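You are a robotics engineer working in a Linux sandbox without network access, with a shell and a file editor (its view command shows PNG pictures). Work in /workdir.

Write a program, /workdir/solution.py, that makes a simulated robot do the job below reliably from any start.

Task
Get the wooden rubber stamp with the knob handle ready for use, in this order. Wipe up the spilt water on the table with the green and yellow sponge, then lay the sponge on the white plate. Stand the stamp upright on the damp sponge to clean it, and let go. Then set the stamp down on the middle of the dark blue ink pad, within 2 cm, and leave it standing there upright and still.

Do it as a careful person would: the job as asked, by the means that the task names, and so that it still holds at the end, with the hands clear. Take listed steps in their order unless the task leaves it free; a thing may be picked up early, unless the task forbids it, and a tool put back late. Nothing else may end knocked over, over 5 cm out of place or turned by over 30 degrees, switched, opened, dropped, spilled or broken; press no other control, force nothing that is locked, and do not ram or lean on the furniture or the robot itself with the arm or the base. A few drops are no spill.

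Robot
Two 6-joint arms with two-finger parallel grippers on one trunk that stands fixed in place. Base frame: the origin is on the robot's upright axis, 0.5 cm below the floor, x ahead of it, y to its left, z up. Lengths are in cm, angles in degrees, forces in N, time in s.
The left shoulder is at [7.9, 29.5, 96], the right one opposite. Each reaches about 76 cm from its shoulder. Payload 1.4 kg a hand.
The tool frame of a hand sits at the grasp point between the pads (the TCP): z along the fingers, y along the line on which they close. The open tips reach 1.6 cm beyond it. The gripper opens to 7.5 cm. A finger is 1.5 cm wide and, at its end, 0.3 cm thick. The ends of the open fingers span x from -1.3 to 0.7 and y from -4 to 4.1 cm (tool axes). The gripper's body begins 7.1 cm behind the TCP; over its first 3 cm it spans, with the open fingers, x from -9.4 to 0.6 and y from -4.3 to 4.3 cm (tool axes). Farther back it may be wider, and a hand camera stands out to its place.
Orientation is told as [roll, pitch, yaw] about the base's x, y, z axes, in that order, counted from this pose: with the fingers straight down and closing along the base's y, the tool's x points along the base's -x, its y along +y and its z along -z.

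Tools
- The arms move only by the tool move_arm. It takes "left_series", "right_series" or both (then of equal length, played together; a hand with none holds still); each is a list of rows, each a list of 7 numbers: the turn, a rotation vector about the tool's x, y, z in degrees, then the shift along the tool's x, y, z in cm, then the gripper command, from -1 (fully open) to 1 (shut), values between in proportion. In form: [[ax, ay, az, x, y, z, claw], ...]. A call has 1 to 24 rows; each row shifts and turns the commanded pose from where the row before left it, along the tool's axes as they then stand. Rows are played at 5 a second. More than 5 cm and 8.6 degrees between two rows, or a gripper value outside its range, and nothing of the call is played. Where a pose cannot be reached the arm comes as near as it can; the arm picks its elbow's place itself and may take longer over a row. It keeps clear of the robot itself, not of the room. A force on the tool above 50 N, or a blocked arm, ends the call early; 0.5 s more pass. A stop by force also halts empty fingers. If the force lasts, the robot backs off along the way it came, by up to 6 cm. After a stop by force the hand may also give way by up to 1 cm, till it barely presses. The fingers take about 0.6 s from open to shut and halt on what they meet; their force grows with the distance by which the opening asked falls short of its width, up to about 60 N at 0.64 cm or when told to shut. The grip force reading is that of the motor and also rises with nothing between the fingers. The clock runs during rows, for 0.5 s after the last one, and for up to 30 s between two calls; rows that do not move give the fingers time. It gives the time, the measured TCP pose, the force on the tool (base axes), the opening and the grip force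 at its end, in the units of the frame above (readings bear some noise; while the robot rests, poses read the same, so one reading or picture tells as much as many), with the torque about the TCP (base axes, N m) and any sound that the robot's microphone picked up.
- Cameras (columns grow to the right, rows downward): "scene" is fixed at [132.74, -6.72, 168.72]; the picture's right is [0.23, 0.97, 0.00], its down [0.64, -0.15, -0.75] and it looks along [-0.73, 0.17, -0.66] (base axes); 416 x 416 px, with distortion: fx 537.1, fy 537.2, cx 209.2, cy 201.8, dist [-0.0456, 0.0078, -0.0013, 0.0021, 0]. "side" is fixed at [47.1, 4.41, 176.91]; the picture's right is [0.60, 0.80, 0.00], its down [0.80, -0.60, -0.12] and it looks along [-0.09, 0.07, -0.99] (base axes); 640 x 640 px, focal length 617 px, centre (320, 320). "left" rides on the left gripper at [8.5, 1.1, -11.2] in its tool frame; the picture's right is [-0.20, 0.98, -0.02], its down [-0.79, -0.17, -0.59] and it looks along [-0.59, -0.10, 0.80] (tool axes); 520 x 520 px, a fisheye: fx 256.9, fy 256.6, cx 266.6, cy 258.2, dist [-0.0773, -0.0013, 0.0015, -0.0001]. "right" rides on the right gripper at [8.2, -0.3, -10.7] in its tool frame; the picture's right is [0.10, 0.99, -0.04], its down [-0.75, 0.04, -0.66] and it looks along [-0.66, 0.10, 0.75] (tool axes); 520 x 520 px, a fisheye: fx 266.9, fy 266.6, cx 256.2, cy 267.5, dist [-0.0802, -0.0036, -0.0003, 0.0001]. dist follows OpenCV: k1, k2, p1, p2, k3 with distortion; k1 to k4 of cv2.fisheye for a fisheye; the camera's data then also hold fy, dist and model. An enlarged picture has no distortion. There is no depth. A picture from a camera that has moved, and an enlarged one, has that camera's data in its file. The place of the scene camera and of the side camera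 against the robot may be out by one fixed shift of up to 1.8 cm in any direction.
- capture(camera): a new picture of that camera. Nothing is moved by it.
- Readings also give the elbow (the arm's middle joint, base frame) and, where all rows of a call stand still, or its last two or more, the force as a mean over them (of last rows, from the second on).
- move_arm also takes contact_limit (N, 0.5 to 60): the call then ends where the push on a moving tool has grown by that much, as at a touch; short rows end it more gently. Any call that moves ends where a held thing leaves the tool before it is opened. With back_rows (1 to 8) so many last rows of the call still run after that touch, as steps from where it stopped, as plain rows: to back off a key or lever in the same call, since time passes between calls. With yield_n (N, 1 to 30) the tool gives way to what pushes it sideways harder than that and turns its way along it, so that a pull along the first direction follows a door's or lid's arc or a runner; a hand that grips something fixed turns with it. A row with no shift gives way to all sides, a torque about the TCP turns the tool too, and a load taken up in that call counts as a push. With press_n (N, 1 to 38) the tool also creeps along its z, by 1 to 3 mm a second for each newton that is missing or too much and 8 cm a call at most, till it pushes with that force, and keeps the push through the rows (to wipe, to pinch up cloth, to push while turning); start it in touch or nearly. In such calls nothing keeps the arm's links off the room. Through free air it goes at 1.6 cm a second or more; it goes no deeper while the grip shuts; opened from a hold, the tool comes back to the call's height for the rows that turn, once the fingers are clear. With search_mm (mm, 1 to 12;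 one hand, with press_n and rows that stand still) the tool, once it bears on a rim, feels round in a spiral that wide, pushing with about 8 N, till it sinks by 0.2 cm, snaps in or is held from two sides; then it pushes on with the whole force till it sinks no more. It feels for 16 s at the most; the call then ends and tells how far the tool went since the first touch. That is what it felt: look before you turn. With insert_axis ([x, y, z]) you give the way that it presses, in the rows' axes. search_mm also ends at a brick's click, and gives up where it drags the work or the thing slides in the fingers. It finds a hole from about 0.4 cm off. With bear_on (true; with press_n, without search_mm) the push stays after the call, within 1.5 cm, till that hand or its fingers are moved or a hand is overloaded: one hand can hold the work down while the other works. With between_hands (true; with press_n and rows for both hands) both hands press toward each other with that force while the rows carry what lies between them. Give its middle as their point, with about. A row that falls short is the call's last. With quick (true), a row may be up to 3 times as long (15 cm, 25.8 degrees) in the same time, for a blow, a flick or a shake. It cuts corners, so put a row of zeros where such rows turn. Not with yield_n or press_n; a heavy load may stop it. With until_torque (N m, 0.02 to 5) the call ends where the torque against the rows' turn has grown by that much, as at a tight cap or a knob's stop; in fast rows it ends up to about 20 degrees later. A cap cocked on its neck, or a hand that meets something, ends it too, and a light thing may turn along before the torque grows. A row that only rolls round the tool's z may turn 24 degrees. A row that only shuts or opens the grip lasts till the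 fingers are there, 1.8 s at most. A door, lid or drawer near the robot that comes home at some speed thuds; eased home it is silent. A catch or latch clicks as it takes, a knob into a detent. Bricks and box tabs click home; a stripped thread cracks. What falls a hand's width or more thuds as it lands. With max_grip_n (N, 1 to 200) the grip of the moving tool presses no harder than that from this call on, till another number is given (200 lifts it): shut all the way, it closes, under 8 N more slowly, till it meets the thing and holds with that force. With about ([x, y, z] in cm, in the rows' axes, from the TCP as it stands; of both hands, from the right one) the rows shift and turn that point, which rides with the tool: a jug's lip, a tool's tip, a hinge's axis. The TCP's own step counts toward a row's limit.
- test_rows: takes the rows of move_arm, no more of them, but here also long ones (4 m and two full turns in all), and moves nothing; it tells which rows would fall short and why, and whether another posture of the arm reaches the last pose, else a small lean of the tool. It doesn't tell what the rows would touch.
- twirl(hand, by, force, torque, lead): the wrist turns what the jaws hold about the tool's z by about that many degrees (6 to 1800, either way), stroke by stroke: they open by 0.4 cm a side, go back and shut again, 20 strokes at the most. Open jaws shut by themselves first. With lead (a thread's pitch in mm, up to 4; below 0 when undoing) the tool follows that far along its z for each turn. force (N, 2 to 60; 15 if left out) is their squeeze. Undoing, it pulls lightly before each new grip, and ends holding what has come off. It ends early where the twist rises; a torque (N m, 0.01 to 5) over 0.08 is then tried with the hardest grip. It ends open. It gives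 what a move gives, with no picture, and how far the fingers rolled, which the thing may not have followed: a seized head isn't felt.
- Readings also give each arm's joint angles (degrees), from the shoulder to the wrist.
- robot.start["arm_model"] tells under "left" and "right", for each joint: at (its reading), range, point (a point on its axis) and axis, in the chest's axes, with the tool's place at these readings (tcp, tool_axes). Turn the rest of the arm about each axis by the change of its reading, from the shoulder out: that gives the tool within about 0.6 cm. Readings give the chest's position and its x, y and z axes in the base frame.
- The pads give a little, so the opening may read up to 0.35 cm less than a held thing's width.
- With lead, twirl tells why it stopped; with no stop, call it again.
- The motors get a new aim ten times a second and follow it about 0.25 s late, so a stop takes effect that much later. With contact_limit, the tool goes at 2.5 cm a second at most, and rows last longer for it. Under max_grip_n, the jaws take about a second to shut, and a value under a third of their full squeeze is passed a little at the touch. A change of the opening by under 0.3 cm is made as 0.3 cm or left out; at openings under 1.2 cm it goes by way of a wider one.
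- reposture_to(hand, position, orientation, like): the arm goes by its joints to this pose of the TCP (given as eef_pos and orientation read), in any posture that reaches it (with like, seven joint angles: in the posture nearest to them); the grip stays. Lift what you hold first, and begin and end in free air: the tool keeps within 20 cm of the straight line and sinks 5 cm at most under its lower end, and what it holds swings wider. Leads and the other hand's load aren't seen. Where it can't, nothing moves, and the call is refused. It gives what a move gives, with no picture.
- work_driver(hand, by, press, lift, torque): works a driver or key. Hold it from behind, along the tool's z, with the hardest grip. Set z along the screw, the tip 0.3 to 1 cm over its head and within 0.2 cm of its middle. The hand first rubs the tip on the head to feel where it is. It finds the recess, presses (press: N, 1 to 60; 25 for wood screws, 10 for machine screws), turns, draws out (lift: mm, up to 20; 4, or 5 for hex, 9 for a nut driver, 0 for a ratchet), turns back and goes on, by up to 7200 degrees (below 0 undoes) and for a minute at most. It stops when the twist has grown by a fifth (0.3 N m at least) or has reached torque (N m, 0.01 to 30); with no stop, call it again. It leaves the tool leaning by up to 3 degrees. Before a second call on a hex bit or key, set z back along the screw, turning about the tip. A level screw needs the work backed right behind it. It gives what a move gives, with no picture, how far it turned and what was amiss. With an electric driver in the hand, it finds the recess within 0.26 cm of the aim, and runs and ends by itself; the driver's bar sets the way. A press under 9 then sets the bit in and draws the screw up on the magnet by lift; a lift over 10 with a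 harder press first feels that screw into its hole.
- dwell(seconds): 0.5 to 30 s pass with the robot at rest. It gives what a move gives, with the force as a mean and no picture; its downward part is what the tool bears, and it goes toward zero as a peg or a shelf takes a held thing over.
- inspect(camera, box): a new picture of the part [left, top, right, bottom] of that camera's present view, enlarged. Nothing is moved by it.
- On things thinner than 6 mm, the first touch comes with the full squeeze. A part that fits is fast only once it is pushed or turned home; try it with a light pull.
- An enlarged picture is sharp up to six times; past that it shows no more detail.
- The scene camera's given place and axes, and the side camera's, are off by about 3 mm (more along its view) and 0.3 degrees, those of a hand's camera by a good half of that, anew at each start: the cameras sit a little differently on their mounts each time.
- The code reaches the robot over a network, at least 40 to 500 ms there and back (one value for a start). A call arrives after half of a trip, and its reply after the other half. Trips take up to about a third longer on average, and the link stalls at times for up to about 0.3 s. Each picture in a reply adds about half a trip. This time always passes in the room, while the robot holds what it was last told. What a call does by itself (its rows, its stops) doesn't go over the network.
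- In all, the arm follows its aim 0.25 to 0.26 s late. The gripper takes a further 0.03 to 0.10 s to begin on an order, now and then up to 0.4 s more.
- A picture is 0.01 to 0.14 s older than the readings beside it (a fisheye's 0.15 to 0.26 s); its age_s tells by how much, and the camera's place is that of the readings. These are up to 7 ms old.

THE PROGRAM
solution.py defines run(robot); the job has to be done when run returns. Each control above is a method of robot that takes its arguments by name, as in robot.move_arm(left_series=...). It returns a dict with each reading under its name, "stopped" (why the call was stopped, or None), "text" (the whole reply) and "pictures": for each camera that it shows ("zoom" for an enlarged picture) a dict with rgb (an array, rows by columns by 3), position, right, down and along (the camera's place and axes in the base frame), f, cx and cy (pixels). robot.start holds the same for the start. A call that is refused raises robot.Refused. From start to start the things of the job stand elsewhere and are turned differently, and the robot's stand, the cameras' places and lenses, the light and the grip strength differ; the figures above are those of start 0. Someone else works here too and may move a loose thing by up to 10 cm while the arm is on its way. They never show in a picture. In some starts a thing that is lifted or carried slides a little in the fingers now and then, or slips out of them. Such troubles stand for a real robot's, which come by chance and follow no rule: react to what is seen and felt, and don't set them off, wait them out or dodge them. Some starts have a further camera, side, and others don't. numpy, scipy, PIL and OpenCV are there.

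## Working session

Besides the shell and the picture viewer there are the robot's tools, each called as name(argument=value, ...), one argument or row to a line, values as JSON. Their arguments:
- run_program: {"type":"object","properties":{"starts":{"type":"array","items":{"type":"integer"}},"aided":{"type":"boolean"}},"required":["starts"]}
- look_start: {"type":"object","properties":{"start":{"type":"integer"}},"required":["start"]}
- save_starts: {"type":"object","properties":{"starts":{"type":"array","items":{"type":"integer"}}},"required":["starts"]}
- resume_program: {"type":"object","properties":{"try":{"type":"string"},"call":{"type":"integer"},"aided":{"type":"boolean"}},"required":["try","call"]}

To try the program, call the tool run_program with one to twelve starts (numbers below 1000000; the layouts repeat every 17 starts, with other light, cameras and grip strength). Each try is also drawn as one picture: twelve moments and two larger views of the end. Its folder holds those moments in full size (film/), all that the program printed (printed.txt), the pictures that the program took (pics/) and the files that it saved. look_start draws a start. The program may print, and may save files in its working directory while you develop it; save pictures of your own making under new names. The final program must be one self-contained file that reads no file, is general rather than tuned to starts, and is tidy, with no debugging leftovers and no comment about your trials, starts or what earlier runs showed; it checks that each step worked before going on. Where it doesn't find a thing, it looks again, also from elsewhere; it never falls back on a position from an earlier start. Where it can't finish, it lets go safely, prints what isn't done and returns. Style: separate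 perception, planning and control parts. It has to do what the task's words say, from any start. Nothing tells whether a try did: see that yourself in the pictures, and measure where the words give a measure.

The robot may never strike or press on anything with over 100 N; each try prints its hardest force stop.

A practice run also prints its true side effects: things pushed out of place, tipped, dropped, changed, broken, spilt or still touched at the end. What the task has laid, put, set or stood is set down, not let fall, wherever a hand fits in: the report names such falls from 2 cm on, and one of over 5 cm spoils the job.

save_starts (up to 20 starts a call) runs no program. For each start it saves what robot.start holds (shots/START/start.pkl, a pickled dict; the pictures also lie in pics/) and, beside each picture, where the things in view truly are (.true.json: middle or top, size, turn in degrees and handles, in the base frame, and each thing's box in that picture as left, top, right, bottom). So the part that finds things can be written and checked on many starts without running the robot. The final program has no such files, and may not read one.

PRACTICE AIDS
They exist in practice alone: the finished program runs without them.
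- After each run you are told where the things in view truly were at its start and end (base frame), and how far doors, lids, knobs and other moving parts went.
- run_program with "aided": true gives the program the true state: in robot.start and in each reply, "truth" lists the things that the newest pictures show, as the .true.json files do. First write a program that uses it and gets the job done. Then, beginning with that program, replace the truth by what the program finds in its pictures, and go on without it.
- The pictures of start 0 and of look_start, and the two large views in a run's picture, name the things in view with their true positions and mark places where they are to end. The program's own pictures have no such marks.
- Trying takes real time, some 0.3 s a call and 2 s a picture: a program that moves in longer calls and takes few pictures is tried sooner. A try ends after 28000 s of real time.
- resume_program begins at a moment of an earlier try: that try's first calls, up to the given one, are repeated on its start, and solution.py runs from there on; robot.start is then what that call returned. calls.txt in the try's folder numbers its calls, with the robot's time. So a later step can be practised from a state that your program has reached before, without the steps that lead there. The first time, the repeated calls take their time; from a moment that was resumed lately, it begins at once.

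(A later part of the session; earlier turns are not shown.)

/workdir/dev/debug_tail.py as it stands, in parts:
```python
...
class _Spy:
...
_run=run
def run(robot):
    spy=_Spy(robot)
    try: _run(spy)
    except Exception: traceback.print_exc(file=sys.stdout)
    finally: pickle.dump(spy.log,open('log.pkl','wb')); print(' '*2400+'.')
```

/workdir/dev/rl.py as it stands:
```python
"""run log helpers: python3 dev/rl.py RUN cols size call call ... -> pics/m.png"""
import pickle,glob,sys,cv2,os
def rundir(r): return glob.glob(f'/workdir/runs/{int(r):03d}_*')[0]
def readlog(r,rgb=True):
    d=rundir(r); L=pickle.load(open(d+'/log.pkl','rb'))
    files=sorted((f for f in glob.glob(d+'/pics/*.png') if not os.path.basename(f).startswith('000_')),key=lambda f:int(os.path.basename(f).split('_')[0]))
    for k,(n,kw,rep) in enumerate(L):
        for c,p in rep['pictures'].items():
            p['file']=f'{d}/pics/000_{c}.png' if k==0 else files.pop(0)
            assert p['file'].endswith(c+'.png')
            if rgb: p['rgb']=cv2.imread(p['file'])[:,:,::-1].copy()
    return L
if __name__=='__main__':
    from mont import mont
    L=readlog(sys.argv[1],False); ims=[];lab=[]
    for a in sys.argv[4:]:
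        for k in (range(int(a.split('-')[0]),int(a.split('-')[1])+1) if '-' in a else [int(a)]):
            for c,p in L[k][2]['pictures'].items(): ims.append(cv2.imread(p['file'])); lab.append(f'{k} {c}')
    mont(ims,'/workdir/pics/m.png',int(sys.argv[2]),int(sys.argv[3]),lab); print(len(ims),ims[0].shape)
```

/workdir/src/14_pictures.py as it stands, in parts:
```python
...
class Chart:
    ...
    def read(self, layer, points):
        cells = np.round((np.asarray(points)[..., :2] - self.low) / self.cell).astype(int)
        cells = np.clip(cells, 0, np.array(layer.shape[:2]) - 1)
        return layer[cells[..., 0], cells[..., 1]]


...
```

run_program(
  starts=[0,1,2,6,7,15],
  aided=true,
)

```text
start 0: the program ran to its end; ended at 218 s after 192 calls; force stops 0; side effects: none; picture: runs/008_start0/film.png
truly, at the start (base frame, cm): sponge middle [41.7, -2.6, 78.1]; side plate middle [66.9, 4.4, 77.4], turned 18.0 degrees; rubber stamp middle [51.0, 8.8, 80.4], turned 69.0 degrees; ink pad middle [57.5, 28.9, 77.2], turned -173.0 degrees
truly, at the end (base frame, cm): sponge middle [67.4, 4.5, 78.7]; side plate middle [67.1, 4.3, 77.4], turned 18.0 degrees; rubber stamp middle [57.5, 28.9, 81.8], turned 90.0 degrees; ink pad middle [57.5, 28.9, 77.2], turned -173.0 degrees; loan scanner middle [38.7, 58.9, 93.7], turned -39.0 degrees
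truly, parts that move: pedestal pen drawer slides from 0 (shut) to 380 (open) mm: 55.9 at the start, 55.9 to 55.9 on the way, 55.9 at the end; television remote three button slides from 0 (shut) to 2 (open) mm: -0 at the start, -0 to -0 on the way, -0 at the end; television remote back button slides from 0 (shut) to 2 (open) mm: -0 at the start, -0 to -0 on the way, -0 at the end; loan scanner return button slides from 0 (shut) to 3 (open) mm: -0 at the start, -0 to -0 on the way, -0 at the end; pedestal bindery drawer slides from 0 (shut) to 380 (open) mm: 69.1 at the start, 69.1 to 69.1 on the way, 69.1 at the end; television remote one button slides from 0 (shut) to 2 (open) mm: -0 at the start, -0 to -0 on the way, -0 at the end; air conditioner remote turbo button slides from 0 (shut) to 2 (open) mm: -0 at the start, -0 to -0 on the way, -0 at the end; television remote two button slides from 0 (shut) to 2 (open) mm: -0 at the start, -0 to -0 on the way, -0 at the end
3 cpu 0.5
Done: the table is dry, the sponge is on the plate and the stamp stands on the ink pad.
                                                                                                                                                                                                                                                                                                                                                                                                                                                                                                                                                                                                                                                                                                                                                                                                                                                                                                                                                                                                                                                                                                                                                                                                                                                                                                                                                                 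                                                                                                                                                                                                                                                                                                                                                                                                                                                                                                                                                                                                                                                                                                                                                                                                                                                                                                                                                                                                                                                                                                                               .

start 1: the program ran to its end; ended at 176 s after 156 calls; force stops 0; side effects: none; picture: runs/008_start1/film.png
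truly, at the start (base frame, cm): sponge middle [35.5, 0.1, 77.0]; side plate middle [57.6, -19.7, 76.3], turned -49.0 degrees; rubber stamp middle [42.5, 26.2, 79.3], turned 31.0 degrees; ink pad middle [66.9, 22.6, 76.0], turned 18.0 degrees
truly, at the end (base frame, cm): sponge middle [57.6, -19.7, 77.6]; side plate middle [57.6, -19.7, 76.3], turned -49.0 degrees; rubber stamp middle [67.3, 22.5, 80.7], turned 25.0 degrees; ink pad middle [67.0, 22.6, 76.0], turned 17.0 degrees
truly, parts that move: television remote back button slides from 0 (shut) to 2 (open) mm: -0 at the start, -0 to -0 on the way, -0 at the end; television remote three button slides from 0 (shut) to 2 (open) mm: -0 at the start, -0 to -0 on the way, -0 at the end; pedestal pen drawer slides from 0 (shut) to 380 (open) mm: 0 at the start, 0 to 0 on the way, 0 at the end; television remote two button slides from 0 (shut) to 2 (open) mm: -0 at the start, -0 to -0 on the way, -0 at the end; television remote one button slides from 0 (shut) to 2 (open) mm: -0 at the start, -0 to -0 on the way, -0 at the end; television remote mute button slides from 0 (shut) to 2 (open) mm: -0 at the start, -0 to -0 on the way, -0 at the end; television remote softer button slides from 0 (shut) to 2 (open) mm: -0 at the start, -0 to -0 on the way, -0 at the end; loan scanner return button slides from 0 (shut) to 3 (open) mm: -0 at the start, -0 to -0 on the way, -0 at the end
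1 cpu 2.4
Done: the table is dry, the sponge is on the plate and the stamp stands on the ink pad.
                                                                                                                                                                                                                                                                                                                                                                                                                                                                                                                                                                                                                                                                                                                                                                                                                                                                                                                                                                                                                                                                                                                                                                                                                                                                                                                                                                                                                                                                                                                                                                                                                                                                                                                                                                                                                                                                                                                                                                                                                                                                                                                                                                                                                                                                                                                                                                                              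                                                                                                  .

start 2: the program ran to its end; ended at 341 s after 246 calls; force stops 0; side effects: none; picture: runs/008_start2/film.png
truly, at the start (base frame, cm): sponge middle [29.1, 3.2, 77.0]; side plate middle [58.6, -18.3, 76.3], turned -65.0 degrees; rubber stamp middle [55.5, 22.4, 79.3], turned 35.0 degrees; ink pad middle [71.1, 12.0, 76.1], turned 53.0 degrees
truly, at the end (base frame, cm): sponge middle [58.5, -18.2, 77.6]; side plate middle [58.6, -18.3, 76.3], turned -65.0 degrees; rubber stamp middle [71.4, 12.3, 80.7], turned 1.0 degrees; ink pad middle [71.2, 12.0, 76.1], turned 53.0 degrees
truly, parts that move: pedestal pen drawer slides from 0 (shut) to 380 (open) mm: 71.5 at the start, 71.5 to 71.5 on the way, 71.5 at the end; loan scanner return button slides from 0 (shut) to 3 (open) mm: -0 at the start, -0 to -0 on the way, -0 at the end; loan scanner lend button slides from 0 (shut) to 3 (open) mm: -0 at the start, -0 to -0 on the way, -0 at the end; air conditioner remote turbo button slides from 0 (shut) to 2 (open) mm: -0 at the start, -0 to -0 on the way, -0 at the end; television remote back button slides from 0 (shut) to 2 (open) mm: -0 at the start, -0 to -0 on the way, -0 at the end; television remote three button slides from 0 (shut) to 2 (open) mm: -0 at the start, -0 to -0 on the way, -0 at the end; air conditioner remote cooler button slides from 0 (shut) to 2 (open) mm: -0 at the start, -0 to -0 on the way, -0 at the end; air conditioner remote eco button slides from 0 (shut) to 2 (open) mm: -0 at the start, -0 to -0 on the way, -0 at the end
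4 cpu 0.7
Done: the table is dry, the sponge is on the plate and the stamp stands on the ink pad.
                                                                                                                                                                                                                                                                                                                                                                                                                                                                                                                                                                                                                                                                                                                                                                                                                                                                                                                                                                                                                                                                                                                                                                                                                                                                                                                                                                                                                                                                                                                                                                                                                                                                                                                                                                                                                                                                                                                                                                                                                                                                                                                                                                                                                                                                                                                                                                                              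                                                                                                  .

start 6: the program ran to its end; ended at 107 s after 98 calls; force stops 0; side effects: none; picture: runs/008_start6/film.png
truly, at the start (base frame, cm): sponge middle [32.7, 8.0, 78.4]; side plate middle [47.8, -23.7, 77.8], turned -91.0 degrees; rubber stamp middle [45.9, 21.9, 80.7], turned 23.0 degrees; ink pad middle [59.7, -0.1, 77.5], turned -129.0 degrees; television remote back button middle [61.1, 42.6, 79.3], slid to -0.0 (shut 0.0, open 0.2); television remote three button middle [59.6, 44.3, 79.3], slid to -0.0 (shut 0.0, open 0.2); air conditioner remote turbo button middle [66.1, 36.2, 79.3], slid to -0.0 (shut 0.0, open 0.2); air conditioner remote middle [65.2, 34.6, 78.0], turned -69.0 degrees; television remote two button middle [63.0, 44.3, 79.3], slid to -0.0 (shut 0.0, open 0.2); television remote one button middle [61.5, 46.0, 79.3], slid to -0.0 (shut 0.0, open 0.2); loan scanner middle [42.3, 50.9, 94.0], turned -49.0 degrees; loan scanner return button middle [53.3, 55.3, 82.5], slid to -0.0 (shut 0.0, open 0.3); television remote middle [63.2, 46.0, 78.0], turned -49.0 degrees
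truly, at the end (base frame, cm): sponge middle [25.8, 13.1, 78.4]; side plate middle [47.8, -23.7, 77.8], turned -91.0 degrees; rubber stamp middle [45.9, 21.9, 80.7], turned 23.0 degrees; ink pad middle [59.7, -0.1, 77.5], turned -129.0 degrees; loan scanner middle [42.3, 50.9, 94.0], turned -49.0 degrees; loan scanner return button middle [53.3, 55.3, 82.5], slid to -0.0 (shut 0.0, open 0.3); loan scanner lend button middle [48.1, 61.3, 82.5], slid to -0.0 (shut 0.0, open 0.3)
truly, parts that move: television remote back button slides from 0 (shut) to 2 (open) mm: -0 at the start, -0 to -0 on the way, -0 at the end; television remote three button slides from 0 (shut) to 2 (open) mm: -0 at the start, -0 to -0 on the way, -0 at the end; air conditioner remote turbo button slides from 0 (shut) to 2 (open) mm: -0 at the start, -0 to -0 on the way, -0 at the end; television remote two button slides from 0 (shut) to 2 (open) mm: -0 at the start, -0 to -0 on the way, -0 at the end; television remote one button slides from 0 (shut) to 2 (open) mm: -0 at the start, -0 to -0 on the way, -0 at the end; loan scanner return button slides from 0 (shut) to 3 (open) mm: -0 at the start, -0 to -0 on the way, -0 at the end; loan scanner lend button slides from 0 (shut) to 3 (open) mm: -0 at the start, -0 to -0 on the way, -0 at the end; pedestal bindery drawer slides from 0 (shut) to 380 (open) mm: 0 at the start, 0 to 0 on the way, 0 at the end
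ge on the plate, stand the stamp on the sponge, stand the stamp on the ink pad, check the result.
                                                                                                                                                                                                                                                                                                                                                                                                                                                                                                                                                                                                                                                                                                                                                                                                                                                                                                                                                                                                                                                                                                                                                                                                                                                                                                                                                                                                                                                                                                                                                                                                                                                                                                                                                                                                                                                                                                                                                                                                                                                                                                                                                                                                                                                                                                                                                                                              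                                                                                                  .

start 7: the program ran to its end; ended at 224 s after 200 calls; force stops 0; side effects: none; picture: runs/008_start7/film.png
truly, at the start (base frame, cm): sponge middle [31.6, -8.0, 78.5]; side plate middle [46.3, -20.6, 77.9], turned -6.0 degrees; rubber stamp middle [29.8, 9.1, 80.8], turned 27.0 degrees; ink pad middle [52.2, 16.6, 77.6], turned 121.0 degrees
truly, at the end (base frame, cm): sponge middle [46.4, -20.5, 79.1]; side plate middle [46.3, -20.6, 77.9], turned -6.0 degrees; rubber stamp middle [52.6, 16.5, 82.2], turned 9.0 degrees; ink pad middle [52.3, 16.6, 77.6], turned 121.0 degrees; loan scanner middle [45.1, 51.8, 94.1], turned -51.0 degrees; loan scanner return button middle [56.3, 55.7, 82.6], slid to -0.0 (shut 0.0, open 0.3); loan scanner lend button middle [51.3, 62.0, 82.6], slid to -0.0 (shut 0.0, open 0.3)
truly, parts that move: loan scanner return button slides from 0 (shut) to 3 (open) mm: -0 at the start, -0 to -0 on the way, -0 at the end; loan scanner lend button slides from 0 (shut) to 3 (open) mm: -0 at the start, -0 to -0 on the way, -0 at the end; label printer print button slides from 0 (shut) to 3 (open) mm: -0 at the start, -0 to -0 on the way, -0 at the end; label printer lid turns from 0 (shut) to 100 (open) degrees: -0 at the start, -0 to -0 on the way, -0 at the end; air conditioner remote turbo button slides from 0 (shut) to 2 (open) mm: -0 at the start, -0 to -0 on the way, -0 at the end; television remote back button slides from 0 (shut) to 2 (open) mm: -0 at the start, -0 to -0 on the way, -0 at the end; pedestal pen drawer slides from 0 (shut) to 380 (open) mm: 41.9 at the start, 41.9 to 41.9 on the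 way, 41.9 at the end; television remote three button slides from 0 (shut) to 2 (open) mm: -0 at the start, -0 to -0 on the way, -0 at the end
2 cpu 1.1
Done: the table is dry, the sponge is on the plate and the stamp stands on the ink pad.
                                                                                                                                                                                                                                                                                                                                                                                                                                                                                                                                                                                                                                                                                                                                                                                                                                                                                                                                                                                                                                                                                                                                                                                                                                                                                                                                                                                                                                                                                                                                                                                                                                                                                                                                                                                                                                                                                                                                                                                                                                                                                                                                                                                                                                               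                                                                                                                                                                                                                                                 .

start 15: the program ran to its end; ended at 92 s after 82 calls; force stops 0; side effects: none; picture: runs/008_start15/film.png
truly, at the start (base frame, cm): sponge middle [54.9, 8.7, 76.8]; side plate middle [21.9, -6.8, 76.1], turned 20.0 degrees; rubber stamp middle [69.5, -9.0, 79.1], turned -23.0 degrees; ink pad middle [47.0, -17.4, 75.9], turned 115.0 degrees; pencil middle [47.2, -39.7, 75.5], turned -132.0 degrees; pencil middle [43.0, -42.8, 75.5], turned -131.0 degrees; bookplate card middle [25.5, -47.4, 75.2], turned -128.0 degrees
truly, at the end (base frame, cm): sponge middle [38.7, -0.3, 76.8]; side plate middle [21.9, -6.8, 76.1], turned 20.0 degrees; rubber stamp middle [69.5, -9.0, 79.1], turned -23.0 degrees; ink pad middle [47.0, -17.4, 75.9], turned 115.0 degrees; bookplate card middle [25.5, -47.4, 75.2], turned -128.0 degrees; pencil middle [43.0, -42.8, 75.5], turned -131.0 degrees; pencil middle [47.2, -39.7, 75.5], turned -132.0 degrees; staple strip middle [21.7, -57.8, 75.5], turned -128.0 degrees; staple strip middle [20.4, -59.6, 75.5], turned -128.0 degrees; pencil middle [43.9, -51.5, 75.5], turned -137.0 degrees; cockled book middle [11.8, -67.9, 76.6], turned -126.0 degrees
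truly, parts that move: television remote back button slides from 0 (shut) to 2 (open) mm: -0 at the start, -0 to -0 on the way, -0 at the end; air conditioner remote turbo button slides from 0 (shut) to 2 (open) mm: -0 at the start, -0 to -0 on the way, -0 at the end; television remote three button slides from 0 (shut) to 2 (open) mm: -0 at the start, -0 to -0 on the way, -0 at the end
ge on the plate, stand the stamp on the sponge, stand the stamp on the ink pad, check the result.
                                                                                                                                                                                                                                                                                                                                                                                                                                                                                                                                                                                                                                                                                                                                                                                                                                                                                                                                                                                                                                                                                                                                                                                                                                                                                                                                                                                                                                                                                                                                                                                                                                                                                                                                                                                                                                                                                                                                                                                        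                                                                                                                                                                                                                                                                                                                                                                                                                                                                                                        .
```

```bash
cd /workdir && python3 - <<'E'
p='/workdir/dev/debug_tail.py'; s=open(p).read()
s=s[:s.index("def run(robot):")]+'''def run(robot):
    import contextlib
    with open('debug.txt','w') as f, contextlib.redirect_stdout(f):
        spy=_Spy(robot)
        try: _run(spy)
        except Exception: traceback.print_exc(file=sys.stdout)
        finally: pickle.dump(spy.log,open('log.pkl','wb'))
    L=open('debug.txt').read().splitlines()
    print(*[l[:110] for l in L[:-1] if l.startswith(('Trying','NOSIDE'))],L[-1][:4 if L[-1].startswith('Done') else 110],sep=' | ')
'''
open(p,'w').write(s)
p='/workdir/dev/rl.py'; s=open(p).read()
s=s.replace("def rundir(r): return glob.glob(f'/workdir/runs/{int(r):03d}_*')[0]","def rundir(r):\n    a=str(r).split('_'); return glob.glob(f'/workdir/runs/{int(a[0]):03d}_start'+(a[1] if a[1:] else '*'))[0]")
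open(p,'w').write(s)
E
for i in 0 1 2 6 7 15; do echo "== $i"; grep -E "NOSIDE|Trying|Stopped|water|UNSEEN|offset|stopped" runs/008_start$i/printed.txt | cut -c1-200; done; sed -n 1,200p runs/008_start6/printed.txt | tail -n 34 | cut -c1-190
```

```text
== 0
NOSIDE 1
offset [-0.42 -0.67 -0.31] table 76.49435103768022 [76.5, 77.9] [0.98 1.01 1.   0.99]
   water left 0 shown 1.0 puddle [26.75 21.25 76.19] 33.5
   look 180: pla 0.69 | pad 0.80 | spo UNSEEN 0.31 [-0.2  0.1 -0.6] z0.0 tilt 0/ | sta* 0.94 [ 0. -0. -0.] z1.5 tilt 0/1 cpu 1.7
== 1
NOSIDE 1
offset [-1.12  0.15 -0.21] table 75.38277713275912 [75.3, 76.7] [1.02 1.   1.   0.98]
24 t21 r wipe>take>grip n6 p[34.87  0.57 78.16] e[0.02 0.37 0.41] T26 F[-1.12, -1.01, 1.51] o4.71 g5.7 stopped in row 6 (right hand): the held thing left the tool; the commanded pose is now the measur
   water left 0 shown 1.0 puddle [28.93 21.39 75.18] 32.0
== 2
NOSIDE 0
offset [-0.08 -0.86  0.43] table 75.40701300037125 [75.4, 76.8] [1.02 0.99 0.99 0.98]
34 t45 r wipe>take>grip n6 p[28.32  3.84 78.44] e[ 0.28 -0.1   0.28] T33 F[-1.21, -1.88, 1.4] o4.76 g5.5 stopped in row 6 (right hand): the held thing left the tool; the commanded pose is now the meas
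   water left 0 shown 1.0 puddle [30.78 19.09 75.84] 29.25
== 6
NOSIDE 1
offset [ 0.83 -0.94 -0.31] table 76.80209341574857 [76.8, 78.2] [1.04 1.   1.   0.99]
24 t25 l wipe>take>grip n6 p[32.31  7.36 79.71] e[ 0.19 -0.12  0.33] T2 F[0.28, 0.56, 1.51] o5.18 g5.4 stopped in row 5 (left hand): the held thing left the tool; the commanded pose is now the measure
26 t28 l wipe>take>lift>move n5 p[31.98  7.78 80.55] e[-0.36  0.33 -2.21] T2 F[0.5, -0.4, 0.4] o4.82 g5.2 stopped in row 3 (left hand): the held thing left the tool; the commanded pose is now the meas
Trying again: stopped in row 3 (left hand): the held thing left the tool; the commanded pose is now the measured one
36 t38 l wipe>move n13 p[24.31 19.36 79.64] e[0.21 8.76 0.6 ] T1 F[0.5, 0.3, 0.2] o4.82 g6.0 stopped in row 4 (left hand): the held thing left the tool; the commanded pose is now the measured one
Trying again: stopped in row 4 (left hand): the held thing left the tool; the commanded pose is now the measured one
46 t48 l wipe>move n13 p[24.21 18.13 79.6 ] e[0.3  7.62 0.59] T3 F[0.7, 0.1, 0.5] o4.82 g5.6 stopped in row 5 (left hand): the held thing left the tool; the commanded pose is now the measured one
Trying again: stopped in row 5 (left hand): the held thing left the tool; the commanded pose is now the measured one
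47 t50 l recover>lift>move n5 p[23.93 18.31 80.89] e[-0.24  0.14 -2.13] T1 F[1.3, 1.0, -0.2] o4.82 g5.8 stopped in row 3 (left hand): the held thing left the tool; the commanded pose is now the measur
Trying again: stopped in row 3 (left hand): the held thing left the tool; the commanded pose is now the measured one
57 t59 l wipe>move n13 p[23.95 18.04 79.61] e[0.04 7.53 0.6 ] T3 F[0.5, 0.5, 1.2] o4.82 g6.0 stopped in row 6 (left hand): the held thing left the tool; the commanded pose is now the measured one
Trying again: stopped in row 6 (left hand): the held thing left the tool; the commanded pose is now the measured one
58 t61 l recover>lift>move n5 p[23.79 18.16 80.96] e[-0.15  0.12 -2.07] T2 F[-0.2, 0.0, -0.5] o4.82 g5.4 stopped in row 3 (left hand): the held thing left the tool; the commanded pose is now the measu
Trying again: stopped in row 3 (left hand): the held thing left the tool; the commanded pose is now the measured one
68 t70 l wipe>move n13 p[23.95 18.28 79.57] e[0.04 7.77 0.57] T3 F[0.4, 1.3, 1.8] o4.82 g5.9 stopped in row 5 (left hand): the held thing left the tool; the commanded pose is now the measured one
Trying again: stopped in row 5 (left hand): the held thing left the tool; the commanded pose is now the measured one
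69 t72 l recover>lift>move n5 p[23.85 18.35 80.67] e[-0.1   0.06 -2.34] T2 F[0.0, -0.4, -0.1] o4.82 g5.2 stopped in row 3 (left hand): the held thing left the tool; the commanded pose is now the measu
Trying again: stopped in row 3 (left hand): the held thing left the tool; the commanded pose is now the measured one
79 t81 l wipe>move n13 p[24.04 18.23 79.63] e[0.09 7.8  0.58] T3 F[0.0, 0.2, 1.3] o4.82 g6.1 stopped in row 5 (left hand): the held thing left the tool; the commanded pose is now the measured one
Trying again: stopped in row 5 (left hand): the held thing left the tool; the commanded pose is now the measured one
89 t92 l wipe>move n13 p[23.73 13.96 79.6 ] e[-0.23  3.57  0.54] T3 F[0.3, 1.1, 1.8] o4.82 g5.8 stopped in row 10 (left hand): the held thing left the tool; the commanded pose is now the measured one
Trying again: stopped in row 10 (left hand): the held thing left the tool; the commanded pose is now the measured one
90 t94 l give_up>set_down>carry>travel n14 p[25.46 12.69 80.61] e[-11.07  13.37  -1.91] T2 F[0.3, -0.7, -0.5] o4.82 g5.2 stopped in row 3 (left hand): the held thing left the tool; the commanded pose 
Stopped: stopped in row 10 (left hand): the held thing left the tool; the commanded pose is now the measured one. Not done: wipe up the water, lay the sponge on the plate, stand the stamp on the spong
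== 7
NOSIDE 0
offset [-0.6   0.51 -0.09] table 76.90238887995959 [76.9, 78.3] [1.02 1.   1.   0.99]
34 t34 r wipe>take>grip n6 p[31.7  -6.73 79.92] e[0.35 0.16 0.49] T41 F[-0.36, -0.84, 2.23] o4.67 g5.7 stopped in row 6 (right hand): the held thing left the tool; the commanded pose is now the measur
   water left 0 shown 1.0 puddle [25.44 18.43 76.81] 35.25
== 15
NOSIDE 1
offset [1.23 1.16 0.12] table 75.20073909551459 [75.2, 76.6] [0.98 0.99 1.   0.99]
   water left 0 shown 0.64 puddle [60.62 21.82 75.32] 37.5
   water left 0 shown 0.64 puddle [60.62 21.82 75.32] 37.5
   water left 0 shown 0.64 puddle [60.62 21.82 75.32] 37.5
   water left 0 shown 0.64 puddle [60.62 21.82 75.32] 37.5
   water left 0 shown 0.64 puddle [60.62 21.82 75.32] 37.5
Stopped: I can't see whether the table is dry. Not done: wipe up the water, lay the sponge on the plate, stand the stamp on the sponge, stand the stamp on the ink pad, check the result.
59 t62 l recover>lift>move n4 p[23.42 18.31 82.78] e[-0.35  0.18 -0.28] T2 F[1.2, 1.0, -3.0] o4.82 g5.5 
   look 62: pla 0.85 | pad 0.88 | spo* 0.80 [0.  0.2 0. ] z2.7 tilt 2/ | sta 0.86 cpu 0.6
63 t65 l wipe>travel n4 p[24.19 21.19 82.4 ] e[-0.12 -0.19 -0.02] T1 F[4.8, -1.8, -1.0] o4.82 g5.1 
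   look 66: pla 0.77 | pad 0.88 | spo* 0.70 [ 0.1  0.2 -0. ] z2.4 tilt 1/ | sta 0.93 cpu 0.5
67 t68 l wipe>move n6 p[24.41 21.29 79.49] e[ 0.15 -0.14  0.58] T2 F[-0.1, -0.5, 6.6] o4.82 g5.7 
68 t70 l wipe>move n13 p[23.95 18.28 79.57] e[0.04 7.77 0.57] T3 F[0.4, 1.3, 1.8] o4.82 g5.9 stopped in row 5 (left hand): the held thing left the tool; the commanded pose is now the measure
Trying again: stopped in row 5 (left hand): the held thing left the tool; the commanded pose is now the measured one
69 t72 l recover>lift>move n5 p[23.85 18.35 80.67] e[-0.1   0.06 -2.34] T2 F[0.0, -0.4, -0.1] o4.82 g5.2 stopped in row 3 (left hand): the held thing left the tool; the commanded pose is now
Trying again: stopped in row 3 (left hand): the held thing left the tool; the commanded pose is now the measured one
70 t73 l recover>lift>move n4 p[23.56 18.55 82.72] e[-0.3   0.21 -0.33] T2 F[0.6, -0.4, -1.8] o4.82 g5.4 
   look 73: pla 0.87 | pad 0.88 | spo* 0.81 [ 0.   0.2 -0.1] z2.6 tilt 2/ | sta 0.87 cpu 0.5
74 t76 l wipe>travel n4 p[24.26 21.25 82.49] e[-0.06 -0.13  0.04] T1 F[2.4, -2.1, -0.1] o4.82 g5.3 
   look 77: pla 0.79 | pad 0.88 | spo* 0.71 [ 0.1  0.4 -0.1] z2.4 tilt 2/ | sta 0.93 cpu 0.5
78 t79 l wipe>move n6 p[24.45 21.25 79.55] e[ 0.13 -0.12  0.59] T3 F[-0.1, -0.3, 5.6] o4.82 g6.2 
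79 t81 l wipe>move n13 p[24.04 18.23 79.63] e[0.09 7.8  0.58] T3 F[0.0, 0.2, 1.3] o4.82 g6.1 stopped in row 5 (left hand): the held thing left the tool; the commanded pose is now the measure
Trying again: stopped in row 5 (left hand): the held thing left the tool; the commanded pose is now the measured one
80 t83 l recover>lift>move n5 p[23.74 18.41 82.65] e[-0.27  0.15 -0.43] T2 F[0.4, 0.2, -4.5] o4.82 g5.8 
   look 83: pla 0.84 | pad 0.88 | spo* 0.80 [ 0.1  0.2 -0.1] z2.6 tilt 1/ | sta 0.87 cpu 0.5
84 t86 l wipe>travel n4 p[24.27 21.17 82.28] e[-0.04 -0.15 -0.16] T1 F[2.1, -1.9, -0.2] o4.82 g5.5 
   look 87: pla 0.78 | pad 0.88 | spo* 0.70 [ 0.1  0.4 -0.1] z2.3 tilt 1/ | sta 0.93 cpu 0.5
88 t89 l wipe>move n6 p[24.53 21.06 79.45] e[ 0.18 -0.29  0.49] T2 F[1.7, -1.6, 4.0] o4.82 g6.2 
89 t92 l wipe>move n13 p[23.73 13.96 79.6 ] e[-0.23  3.57  0.54] T3 F[0.3, 1.1, 1.8] o4.82 g5.8 stopped in row 10 (left hand): the held thing left the tool; the commanded pose is now the mea
Trying again: stopped in row 10 (left hand): the held thing left the tool; the commanded pose is now the measured one
90 t94 l give_up>set_down>carry>travel n14 p[25.46 12.69 80.61] e[-11.07  13.37  -1.91] T2 F[0.3, -0.7, -0.5] o4.82 g5.2 stopped in row 3 (left hand): the held thing left the tool; the comma
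91 t95 l give_up>lower>raise_aim n2 p[25.6  12.59 80.42] e[ 0.14 -0.1   0.3 ] T2 F[0.0, -0.4, 1.5] o4.82 g5.4 
92 t96 l give_up>lower>raise_aim n2 p[25.57 12.59 80.12] e[ 0.11 -0.1   0.33] T2 F[0.0, 0.5, 1.7] o4.82 g5.5 
93 t98 l give_up>lower>raise_aim n2 p[25.55 12.59 79.91] e[ 0.09 -0.1   0.42] T2 F[-0.3, 0.3, 2.6] o4.82 g5.7 
94 t98 l give_up>lower>raise_aim n2 p[25.53 12.57 79.69] e[ 0.07 -0.12  0.5 ] T2 F[-1.0, 1.6, 4.8] o4.82 g5.7 
95 t100 l give_up>lower>raise_aim n2 p[25.57 12.57 79.52] e[ 0.11 -0.12  0.63] T2 F[-0.6, 1.2, 5.5] o4.82 g6.6 
96 t102 l give_up>let_go>grip n6 p[25.54 12.6  79.68] e[ 0.08 -0.09  0.79] T2 F[-1.19, 1.15, 0.82] o7.45 g0.0 
97 t104 l give_up>let_go>move n8 p[25.28 12.73 86.25] e[-0.26  0.17 -0.48] T2 F[-0.2, 0.8, -1.5] o7.45 g0.2 
98 t107 l give_up>park>travel n11 p[20.9  31.72 99.96] e[-0.11  0.02 -0.28] T24 F[0.9, 0.7, 0.8] o7.45 g0.0 
Stopped: stopped in row 10 (left hand): the held thing left the tool; the commanded pose is now the measured one. Not done: wipe up the water, lay the sponge on the plate, stand the stamp on
                                                                                                                                                                                              
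```

```bash
cd /workdir && sed -n 14,50p runs/008_start15/printed.txt | cut -c1-170; python3 dev/rl.py 8_15 4 400 41-44 46-49 51-54
```

```text
25 t25 l wipe>take>lift>move n5 p[54.73  8.39 80.07] e[-0.26  0.32 -1.15] T28 F[3.6, -1.7, -2.6] o4.75 g4.9 
   look 28: pla 0.00 | pad 0.83 | spo* 0.75 [ 0.1 -0.1 -0.1] z1.3 tilt 2/ | sta 0.85 cpu 0.8
29 t29 l wipe>travel n12 p[59.57 24.68 81.5 ] e[ 0.08 -0.26  0.4 ] T28 F[-1.9, -0.5, -0.2] o4.75 g4.7 
   look 32: pla 0.71 | pad 0.88 | spo* 0.75 [-0.1 -0.  -0.2] z2.9 tilt 3/ | sta 0.95 cpu 0.3
33 t32 l wipe>move n7 p[59.58 25.16 78.2 ] e[ 0.07 -0.    0.72] T28 F[-4.7, 1.7, 3.1] o4.75 g5.2 
34 t35 l wipe>move n12 p[59.8  16.04 78.29] e[0.3  0.4  0.79] T28 F[-7.5, 3.6, 1.3] o4.75 g4.8 
35 t38 l wipe>move n12 p[60.16 24.09 77.98] e[ 0.65 -1.07  0.5 ] T28 F[5.1, -2.3, 0.1] o4.79 g5.0 
36 t41 l wipe>move n11 p[59.81 15.97 78.33] e[0.31 0.33 0.83] T28 F[-0.1, 1.7, 1.5] o4.75 g5.3 
37 t44 l wipe>move n12 p[60.22 24.2  78.01] e[ 0.71 -0.96  0.53] T28 F[5.5, -2.7, 0.8] o4.79 g4.7 
38 t46 l wipe>lift>move n6 p[59.8  24.12 80.45] e[-0.43 -0.1  -1.2 ] T29 F[-0.2, -0.1, -2.3] o4.75 g5.1 
   look 41: pla 0.68 | pad 0.88 | spo* 0.75 [-0.2  0.  -0.5] z1.4 tilt 3/ | sta 0.95 cpu 0.4
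42 t51 l wipe>carry>travel n19 p[41.81  9.49 81.71] e[ 0.24  0.08 -0.41] T16 F[3.7, -2.1, -0.9] o4.75 g4.7 
43 t56 l wipe>carry>travel n19 p[22.9  -6.24 81.97] e[0.35 0.05 0.37] T27 F[-2.4, 3.8, 0.2] o4.75 g4.4 
   look 47: pla 0.84 | pad 0.93 | spo* 0.73 [ 0.1  0.2 -0.1] z3.0 tilt 1/ | sta 0.94 cpu 0.5
   water left 0 shown 0.64 puddle [60.62 21.82 75.32] 37.5
48 t61 l wipe>table_is_dry>views>carry>travel n15 p[30.58 -3.73 83.14] e[-0.18 -0.15 -0.47] T17 F[2.8, -5.4, -0.2] o4.75 g4.7 
49 t64 l wipe>table_is_dry>views>carry>travel n15 p[38.01 -1.35 80.98] e[-0.37 -0.17 -0.44] T28 F[3.8, -4.2, -1.1] o4.75 g4.8 
   look 53: pla 0.83 | pad 0.88 | spo* 0.82 [0.2 0.2 0.2] z2.4 tilt 1/ | sta 0.94 cpu 0.6
   water left 0 shown 0.64 puddle [60.62 21.82 75.32] 37.5
54 t68 r wipe>table_is_dry>views>travel n10 p[ 33.81 -16.8   99.11] e[-0.41 -0.21 -0.07] T20 F[-3.8, -1.4, -2.6] o7.49 g0.0 
   look 58: pla 0.82 | pad 0.87 | spo* 0.81 [0.2 0.2 0.2] z2.4 tilt 1/ | sta 0.95 cpu 0.6
   water left 0 shown 0.64 puddle [60.62 21.82 75.32] 37.5
59 t71 r wipe>table_is_dry>views>travel n7 p[ 21.97 -10.8   99.56] e[0.27 0.17 0.06] T20 F[4.2, 1.5, 0.4] o7.49 g0.1 
   look 63: pla 0.79 | pad 0.85 | spo* 0.83 [0.3 0.2 0.3] z2.5 tilt 1/ | sta 0.95 cpu 0.8
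   water left 0 shown 0.64 puddle [60.62 21.82 75.32] 37.5
64 t76 r wipe>table_is_dry>views>travel n11 p[ 24.15 -33.23  99.19] e[-0.3   0.04 -0.13] T20 F[-0.2, 3.8, -3.8] o7.49 g0.2 
   look 68: pla 0.79 | pad 0.87 | spo* 0.84 [0.2 0.2 0.2] z2.4 tilt 1/ | sta 0.95 cpu 0.6
   water left 0 shown 0.64 puddle [60.62 21.82 75.32] 37.5
69 t78 l give_up>set_down>carry>travel n3 p[38.43 -0.82 80.73] e[-0.22 -0.01 -0.26] T28 F[1.7, -2.5, -1.0] o4.75 g4.9 
   look 72: pla 0.90 | pad 0.82 | spo* 0.78 [0.2 0.1 0.1] z2.0 tilt 2/ | sta 0.92 cpu 0.3
73 t80 l give_up>set_down>move n3 p[38.81 -1.04 80.3 ] e[ 0.13 -0.27  0.51] T29 F[0.8, -2.1, 1.6] o4.75 g4.5 
74 t81 l give_up>set_down>creep n3 p[38.62 -0.76 79.47] e[ 0.01 -0.28  0.54] T28 F[-0.4, -0.8, 2.2] o4.75 g4.7 
75 t82 l give_up>set_down>lower>raise_aim n2 p[38.62 -0.74 78.62] e[ 0.01 -0.26  0.49] T28 F[-1.4, -0.2, 2.1] o4.75 g4.9 
76 t83 l give_up>set_down>lower>raise_aim n2 p[38.7  -0.75 78.56] e[ 0.09 -0.27  0.73] T28 F[-0.7, 0.6, 2.4] o4.75 g5.1 
   look 79: pla 0.83 | pad 0.88 | spo* 0.82 [0.2 0.2 0.1] z0.2 tilt 1/ | sta 0.91 cpu 0.4
80 t86 l give_up>set_down>let_go>grip n6 p[38.72 -0.8  78.35] e[ 0.11 -0.32  0.52] T28 F[-0.83, 0.16, 1.82] o7.49 g0.0 
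81 t88 l give_up>set_down>let_go>move n8 p[37.54  0.36 84.55] e[-0.22  0.24 -0.78] T29 F[-0.2, 0.4, -1.5] o7.49 g0.0 
7 (520, 520, 3)
```

View /workdir/pics/m.png

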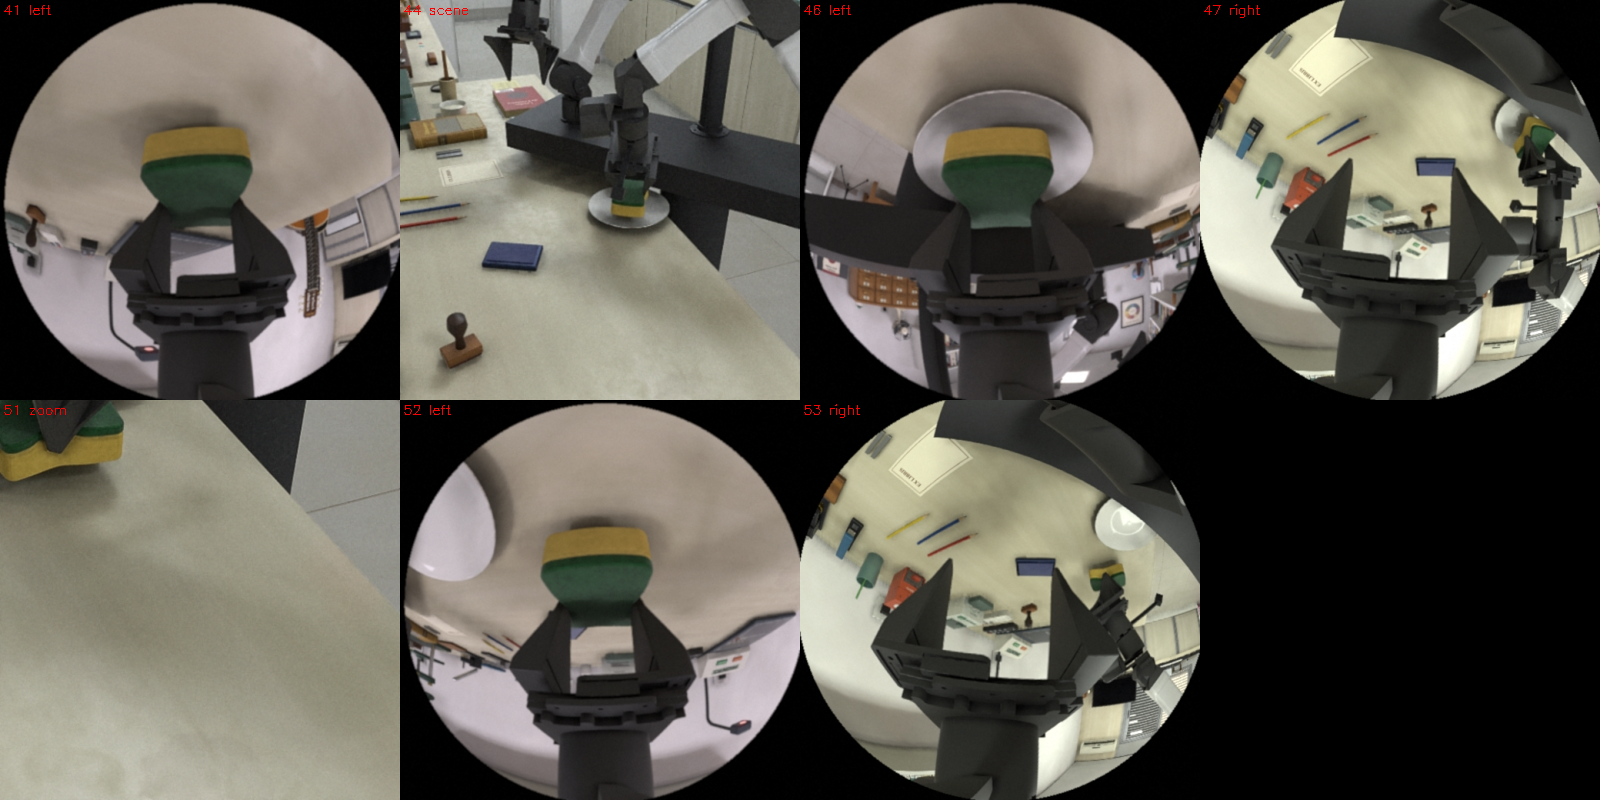

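```bash
cd /workdir && tail -n 48 runs/008_start2/printed.txt | cut -c1-150 | sed 's/set_down/sd/'; python3 dev/rl.py 8_2 5 330 208-212 218-222 229-233
```

```text
153 t213 r take>creep n5 p[37.55  1.9  82.65] e[0.17 0.05 0.57] T32 F[0.4, 0.2, 1.9] o7.51 g0.0 
154 t215 r take>creep n4 p[37.81  2.08 81.39] e[0.21 0.05 0.57] T32 F[0.9, 0.4, 2.3] o7.51 g0.1 
155 t218 r take>grip n6 p[37.84  2.19 81.35] e[0.24 0.16 0.53] T32 F[0.53, 0.38, 1.74] o2.81 g49.5 
156 t220 r take>lift>move n5 p[37.35  1.7  83.27] e[-0.49 -0.45 -1.11] T33 F[-0.5, -1.0, -5.1] o2.81 g50.3 
   look 161: pla 0.88 | pad 0.93 | spo 0.94 | sta* 0.96 [ 0.2 -0.   0. ] z1.8 tilt 4/2 cpu 0.6
162 t229 r sd>carry>travel n18 p[ 57.6  -17.93  87.74] e[-0.39  0.19 -0.06] T34 F[-11.3, -1.7, -2.2] o2.81 g49.5 
   look 167: pla 0.94 | pad 0.86 | spo 0.97 | sta* 0.94 [-0.1 -0.1  0. ] z6.4 tilt 2/2 cpu 0.6
168 t235 r sd>move n4 p[ 57.93 -18.24  86.32] e[-0.36  0.14 -0.04] T32 F[-4.7, -0.2, -0.2] o2.81 g49.8 
169 t236 r sd>creep n3 p[ 58.15 -18.38  85.93] e[-0.5   0.21 -0.09] T33 F[-7.3, -0.9, -0.1] o2.81 g49.9 
170 t238 r sd>lower>raise_aim n2 p[ 58.53 -18.33  85.73] e[-0.12  0.26  0.46] T33 F[4.4, 2.0, 0.9] o2.81 g49.8 
171 t239 r sd>lower>raise_aim n2 p[ 58.48 -18.33  85.17] e[-0.17  0.26  0.49] T33 F[-3.3, 0.4, 1.8] o2.81 g49.3 
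172 t240 r sd>lower>raise_aim n2 p[ 58.64 -18.29  85.08] e[-0.01  0.3   0.7 ] T33 F[-1.1, -0.3, 1.4] o2.84 g50.1 
173 t242 r sd>lower>raise_aim n2 p[ 58.87 -18.25  85.06] e[0.22 0.34 0.98] T33 F[2.2, 1.5, 1.7] o2.84 g49.7 
   look 178: pla 0.95 | pad 0.78 | spo 0.97 | sta* 0.95 [-0.  0. -0.] z3.8 tilt 1/1 cpu 0.6
179 t247 r sd>let_go>raise_aim n2 p[ 58.86 -18.25  85.1 ] e[0.21 0.34 0.34] T33 F[-2.1, -0.3, -0.1] o2.84 g49.8 
180 t250 r sd>let_go>grip n6 p[ 58.62 -18.41  84.97] e[-0.03  0.18  0.21] T33 F[-1.82, 0.07, 0.11] o7.51 g0.1 
181 t252 r sd>let_go>move n8 p[ 56.99 -18.61  90.64] e[-0.2  -0.05 -1.19] T33 F[0.3, -0.9, -1.5] o7.51 g0.1 
182 t257 r sd>park>travel n16 p[ 22.01 -32.02 100.55] e[ 0.25 -0.04  0.17] T26 F[2.7, 3.0, 1.6] o7.51 g0.1 
   look 188: pla 0.86 | pad 0.93 | spo 0.92 | sta 0.90 cpu 1.0
189 t266 l take>travel n13 p[39.23  8.54 95.38] e[0.2  0.49 0.01] T43 F[-0.5, 0.3, 0.4] o7.45 g0.0 
190 t270 l take>travel n13 p[ 57.36 -15.8   91.95] e[0.68 0.47 0.85] T65 F[-8.8, 7.1, -0.1] o7.45 g0.1 
   look 195: pla 0.89 | pad 0.93 | spo 0.95 | sta 0.86 cpu 0.6
196 t276 l take>move n6 p[ 58.41 -17.17  88.78] e[0.69 0.61 0.6 ] T65 F[-7.5, 7.8, 0.4] o7.45 g0.0 
   look 201: pla 0.87 | pad 0.93 | spo 0.96 | sta 0.88 cpu 0.6
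202 t282 l take>creep n4 p[ 58.01 -17.93  88.28] e[0.83 0.49 1.04] T65 F[6.6, -5.8, 0.8] o7.45 g0.0 
203 t283 l take>creep n3 p[ 57.87 -17.99  87.92] e[0.87 0.36 1.25] T65 F[-1.7, 1.8, 1.1] o7.45 g0.0 
204 t285 l take>creep n5 p[ 58.04 -18.15  85.87] e[0.64 0.5  0.72] T65 F[-6.4, 5.9, 1.7] o7.45 g0.0 
205 t287 l take>creep n2 p[ 58.28 -18.4   86.29] e[0.62 0.38 0.82] T65 F[-2.3, 3.6, 0.4] o7.45 g0.1 
206 t288 l take>creep n4 p[ 58.7  -18.7   85.14] e[0.72 0.28 0.79] T65 F[-7.3, 7.4, 0.9] o7.45 g0.0 
207 t291 l take>grip n6 p[ 58.74 -18.76  85.16] e[0.76 0.22 0.81] T65 F[-2.89, 2.86, 0.9] o2.84 g49.5 
208 t293 l take>lift>move n5 p[ 58.72 -18.28  86.17] e[ 0.02  0.5  -2.17] T66 F[-1.6, 1.4, -2.2] o2.84 g50.1 
   look 213: pla 0.90 | pad 0.93 | spo 0.88 | sta* 0.93 [-0.1  0.  -0.2] z4.4 tilt 5/5 cpu 0.6
214 t302 l sd>carry>travel n21 p[71.43 11.98 85.14] e[ 0.05  0.37 -0.37] T66 F[-2.1, 0.7, -1.1] o2.84 g49.6 
   look 219: pla 0.90 | pad 0.82 | spo 0.95 | sta* 0.87 [-0.  -0.1 -0. ] z4.1 tilt 1/1 cpu 0.7
220 t308 l sd>move n4 p[71.54 11.91 84.39] e[0.3  0.11 0.72] T66 F[1.6, -0.4, 0.3] o2.84 g50.2 
221 t310 l sd>creep n4 p[71.28 11.99 83.4 ] e[0.35 0.31 0.71] T66 F[0.2, 0.4, 1.4] o2.84 g50.6 
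222 t311 l sd>lower>raise_aim n2 p[71.25 11.97 82.57] e[0.32 0.29 0.68] T66 F[0.7, 0.0, 0.9] o2.84 g50.0 
223 t313 l sd>lower>raise_aim n2 p[71.28 11.98 82.4 ] e[0.35 0.3  0.81] T66 F[-0.6, -0.5, 1.0] o2.84 g49.4 
224 t314 l sd>lower>raise_aim n2 p[71.4  12.   82.39] e[0.47 0.32 1.1 ] T66 F[-1.4, -0.1, 3.5] o2.84 g50.3 
   look 229: pla 0.89 | pad 0.83 | spo 0.95 | sta* 0.90 [-0.1 -0.  -0. ] z1.4 tilt 1/1 cpu 0.7
230 t319 l sd>let_go>raise_aim n2 p[71.41 11.95 82.45] e[0.48 0.27 0.36] T66 F[-0.1, 0.4, 0.1] o2.81 g49.9 
231 t322 l sd>let_go>grip n6 p[71.41 11.95 82.45] e[0.48 0.27 0.36] T66 F[-0.09, -0.16, -0.16] o7.48 g0.0 
232 t324 l sd>let_go>move n8 p[69.27 13.06 88.61] e[ 0.54  0.07 -0.24] T66 F[2.6, -1.8, -2.0] o7.48 g0.1 
233 t330 l sd>park>travel n22 p[20.8  32.37 99.94] e[ 0.25 -0.   -0.09] T22 F[0.7, -3.2, -2.4] o7.48 g0.1 
   look 239: pla 0.82 | pad 0.93 | spo 0.92 | sta 0.94 cpu 0.7
   look 246: pla 0.82 | pad 0.94 | spo 0.91 | sta 0.94 cpu 0.7
Done: the table is dry, the sponge is on the plate and the stamp stands on the ink pad.
                                                                                                                                                      
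7 (416, 416, 3)
```

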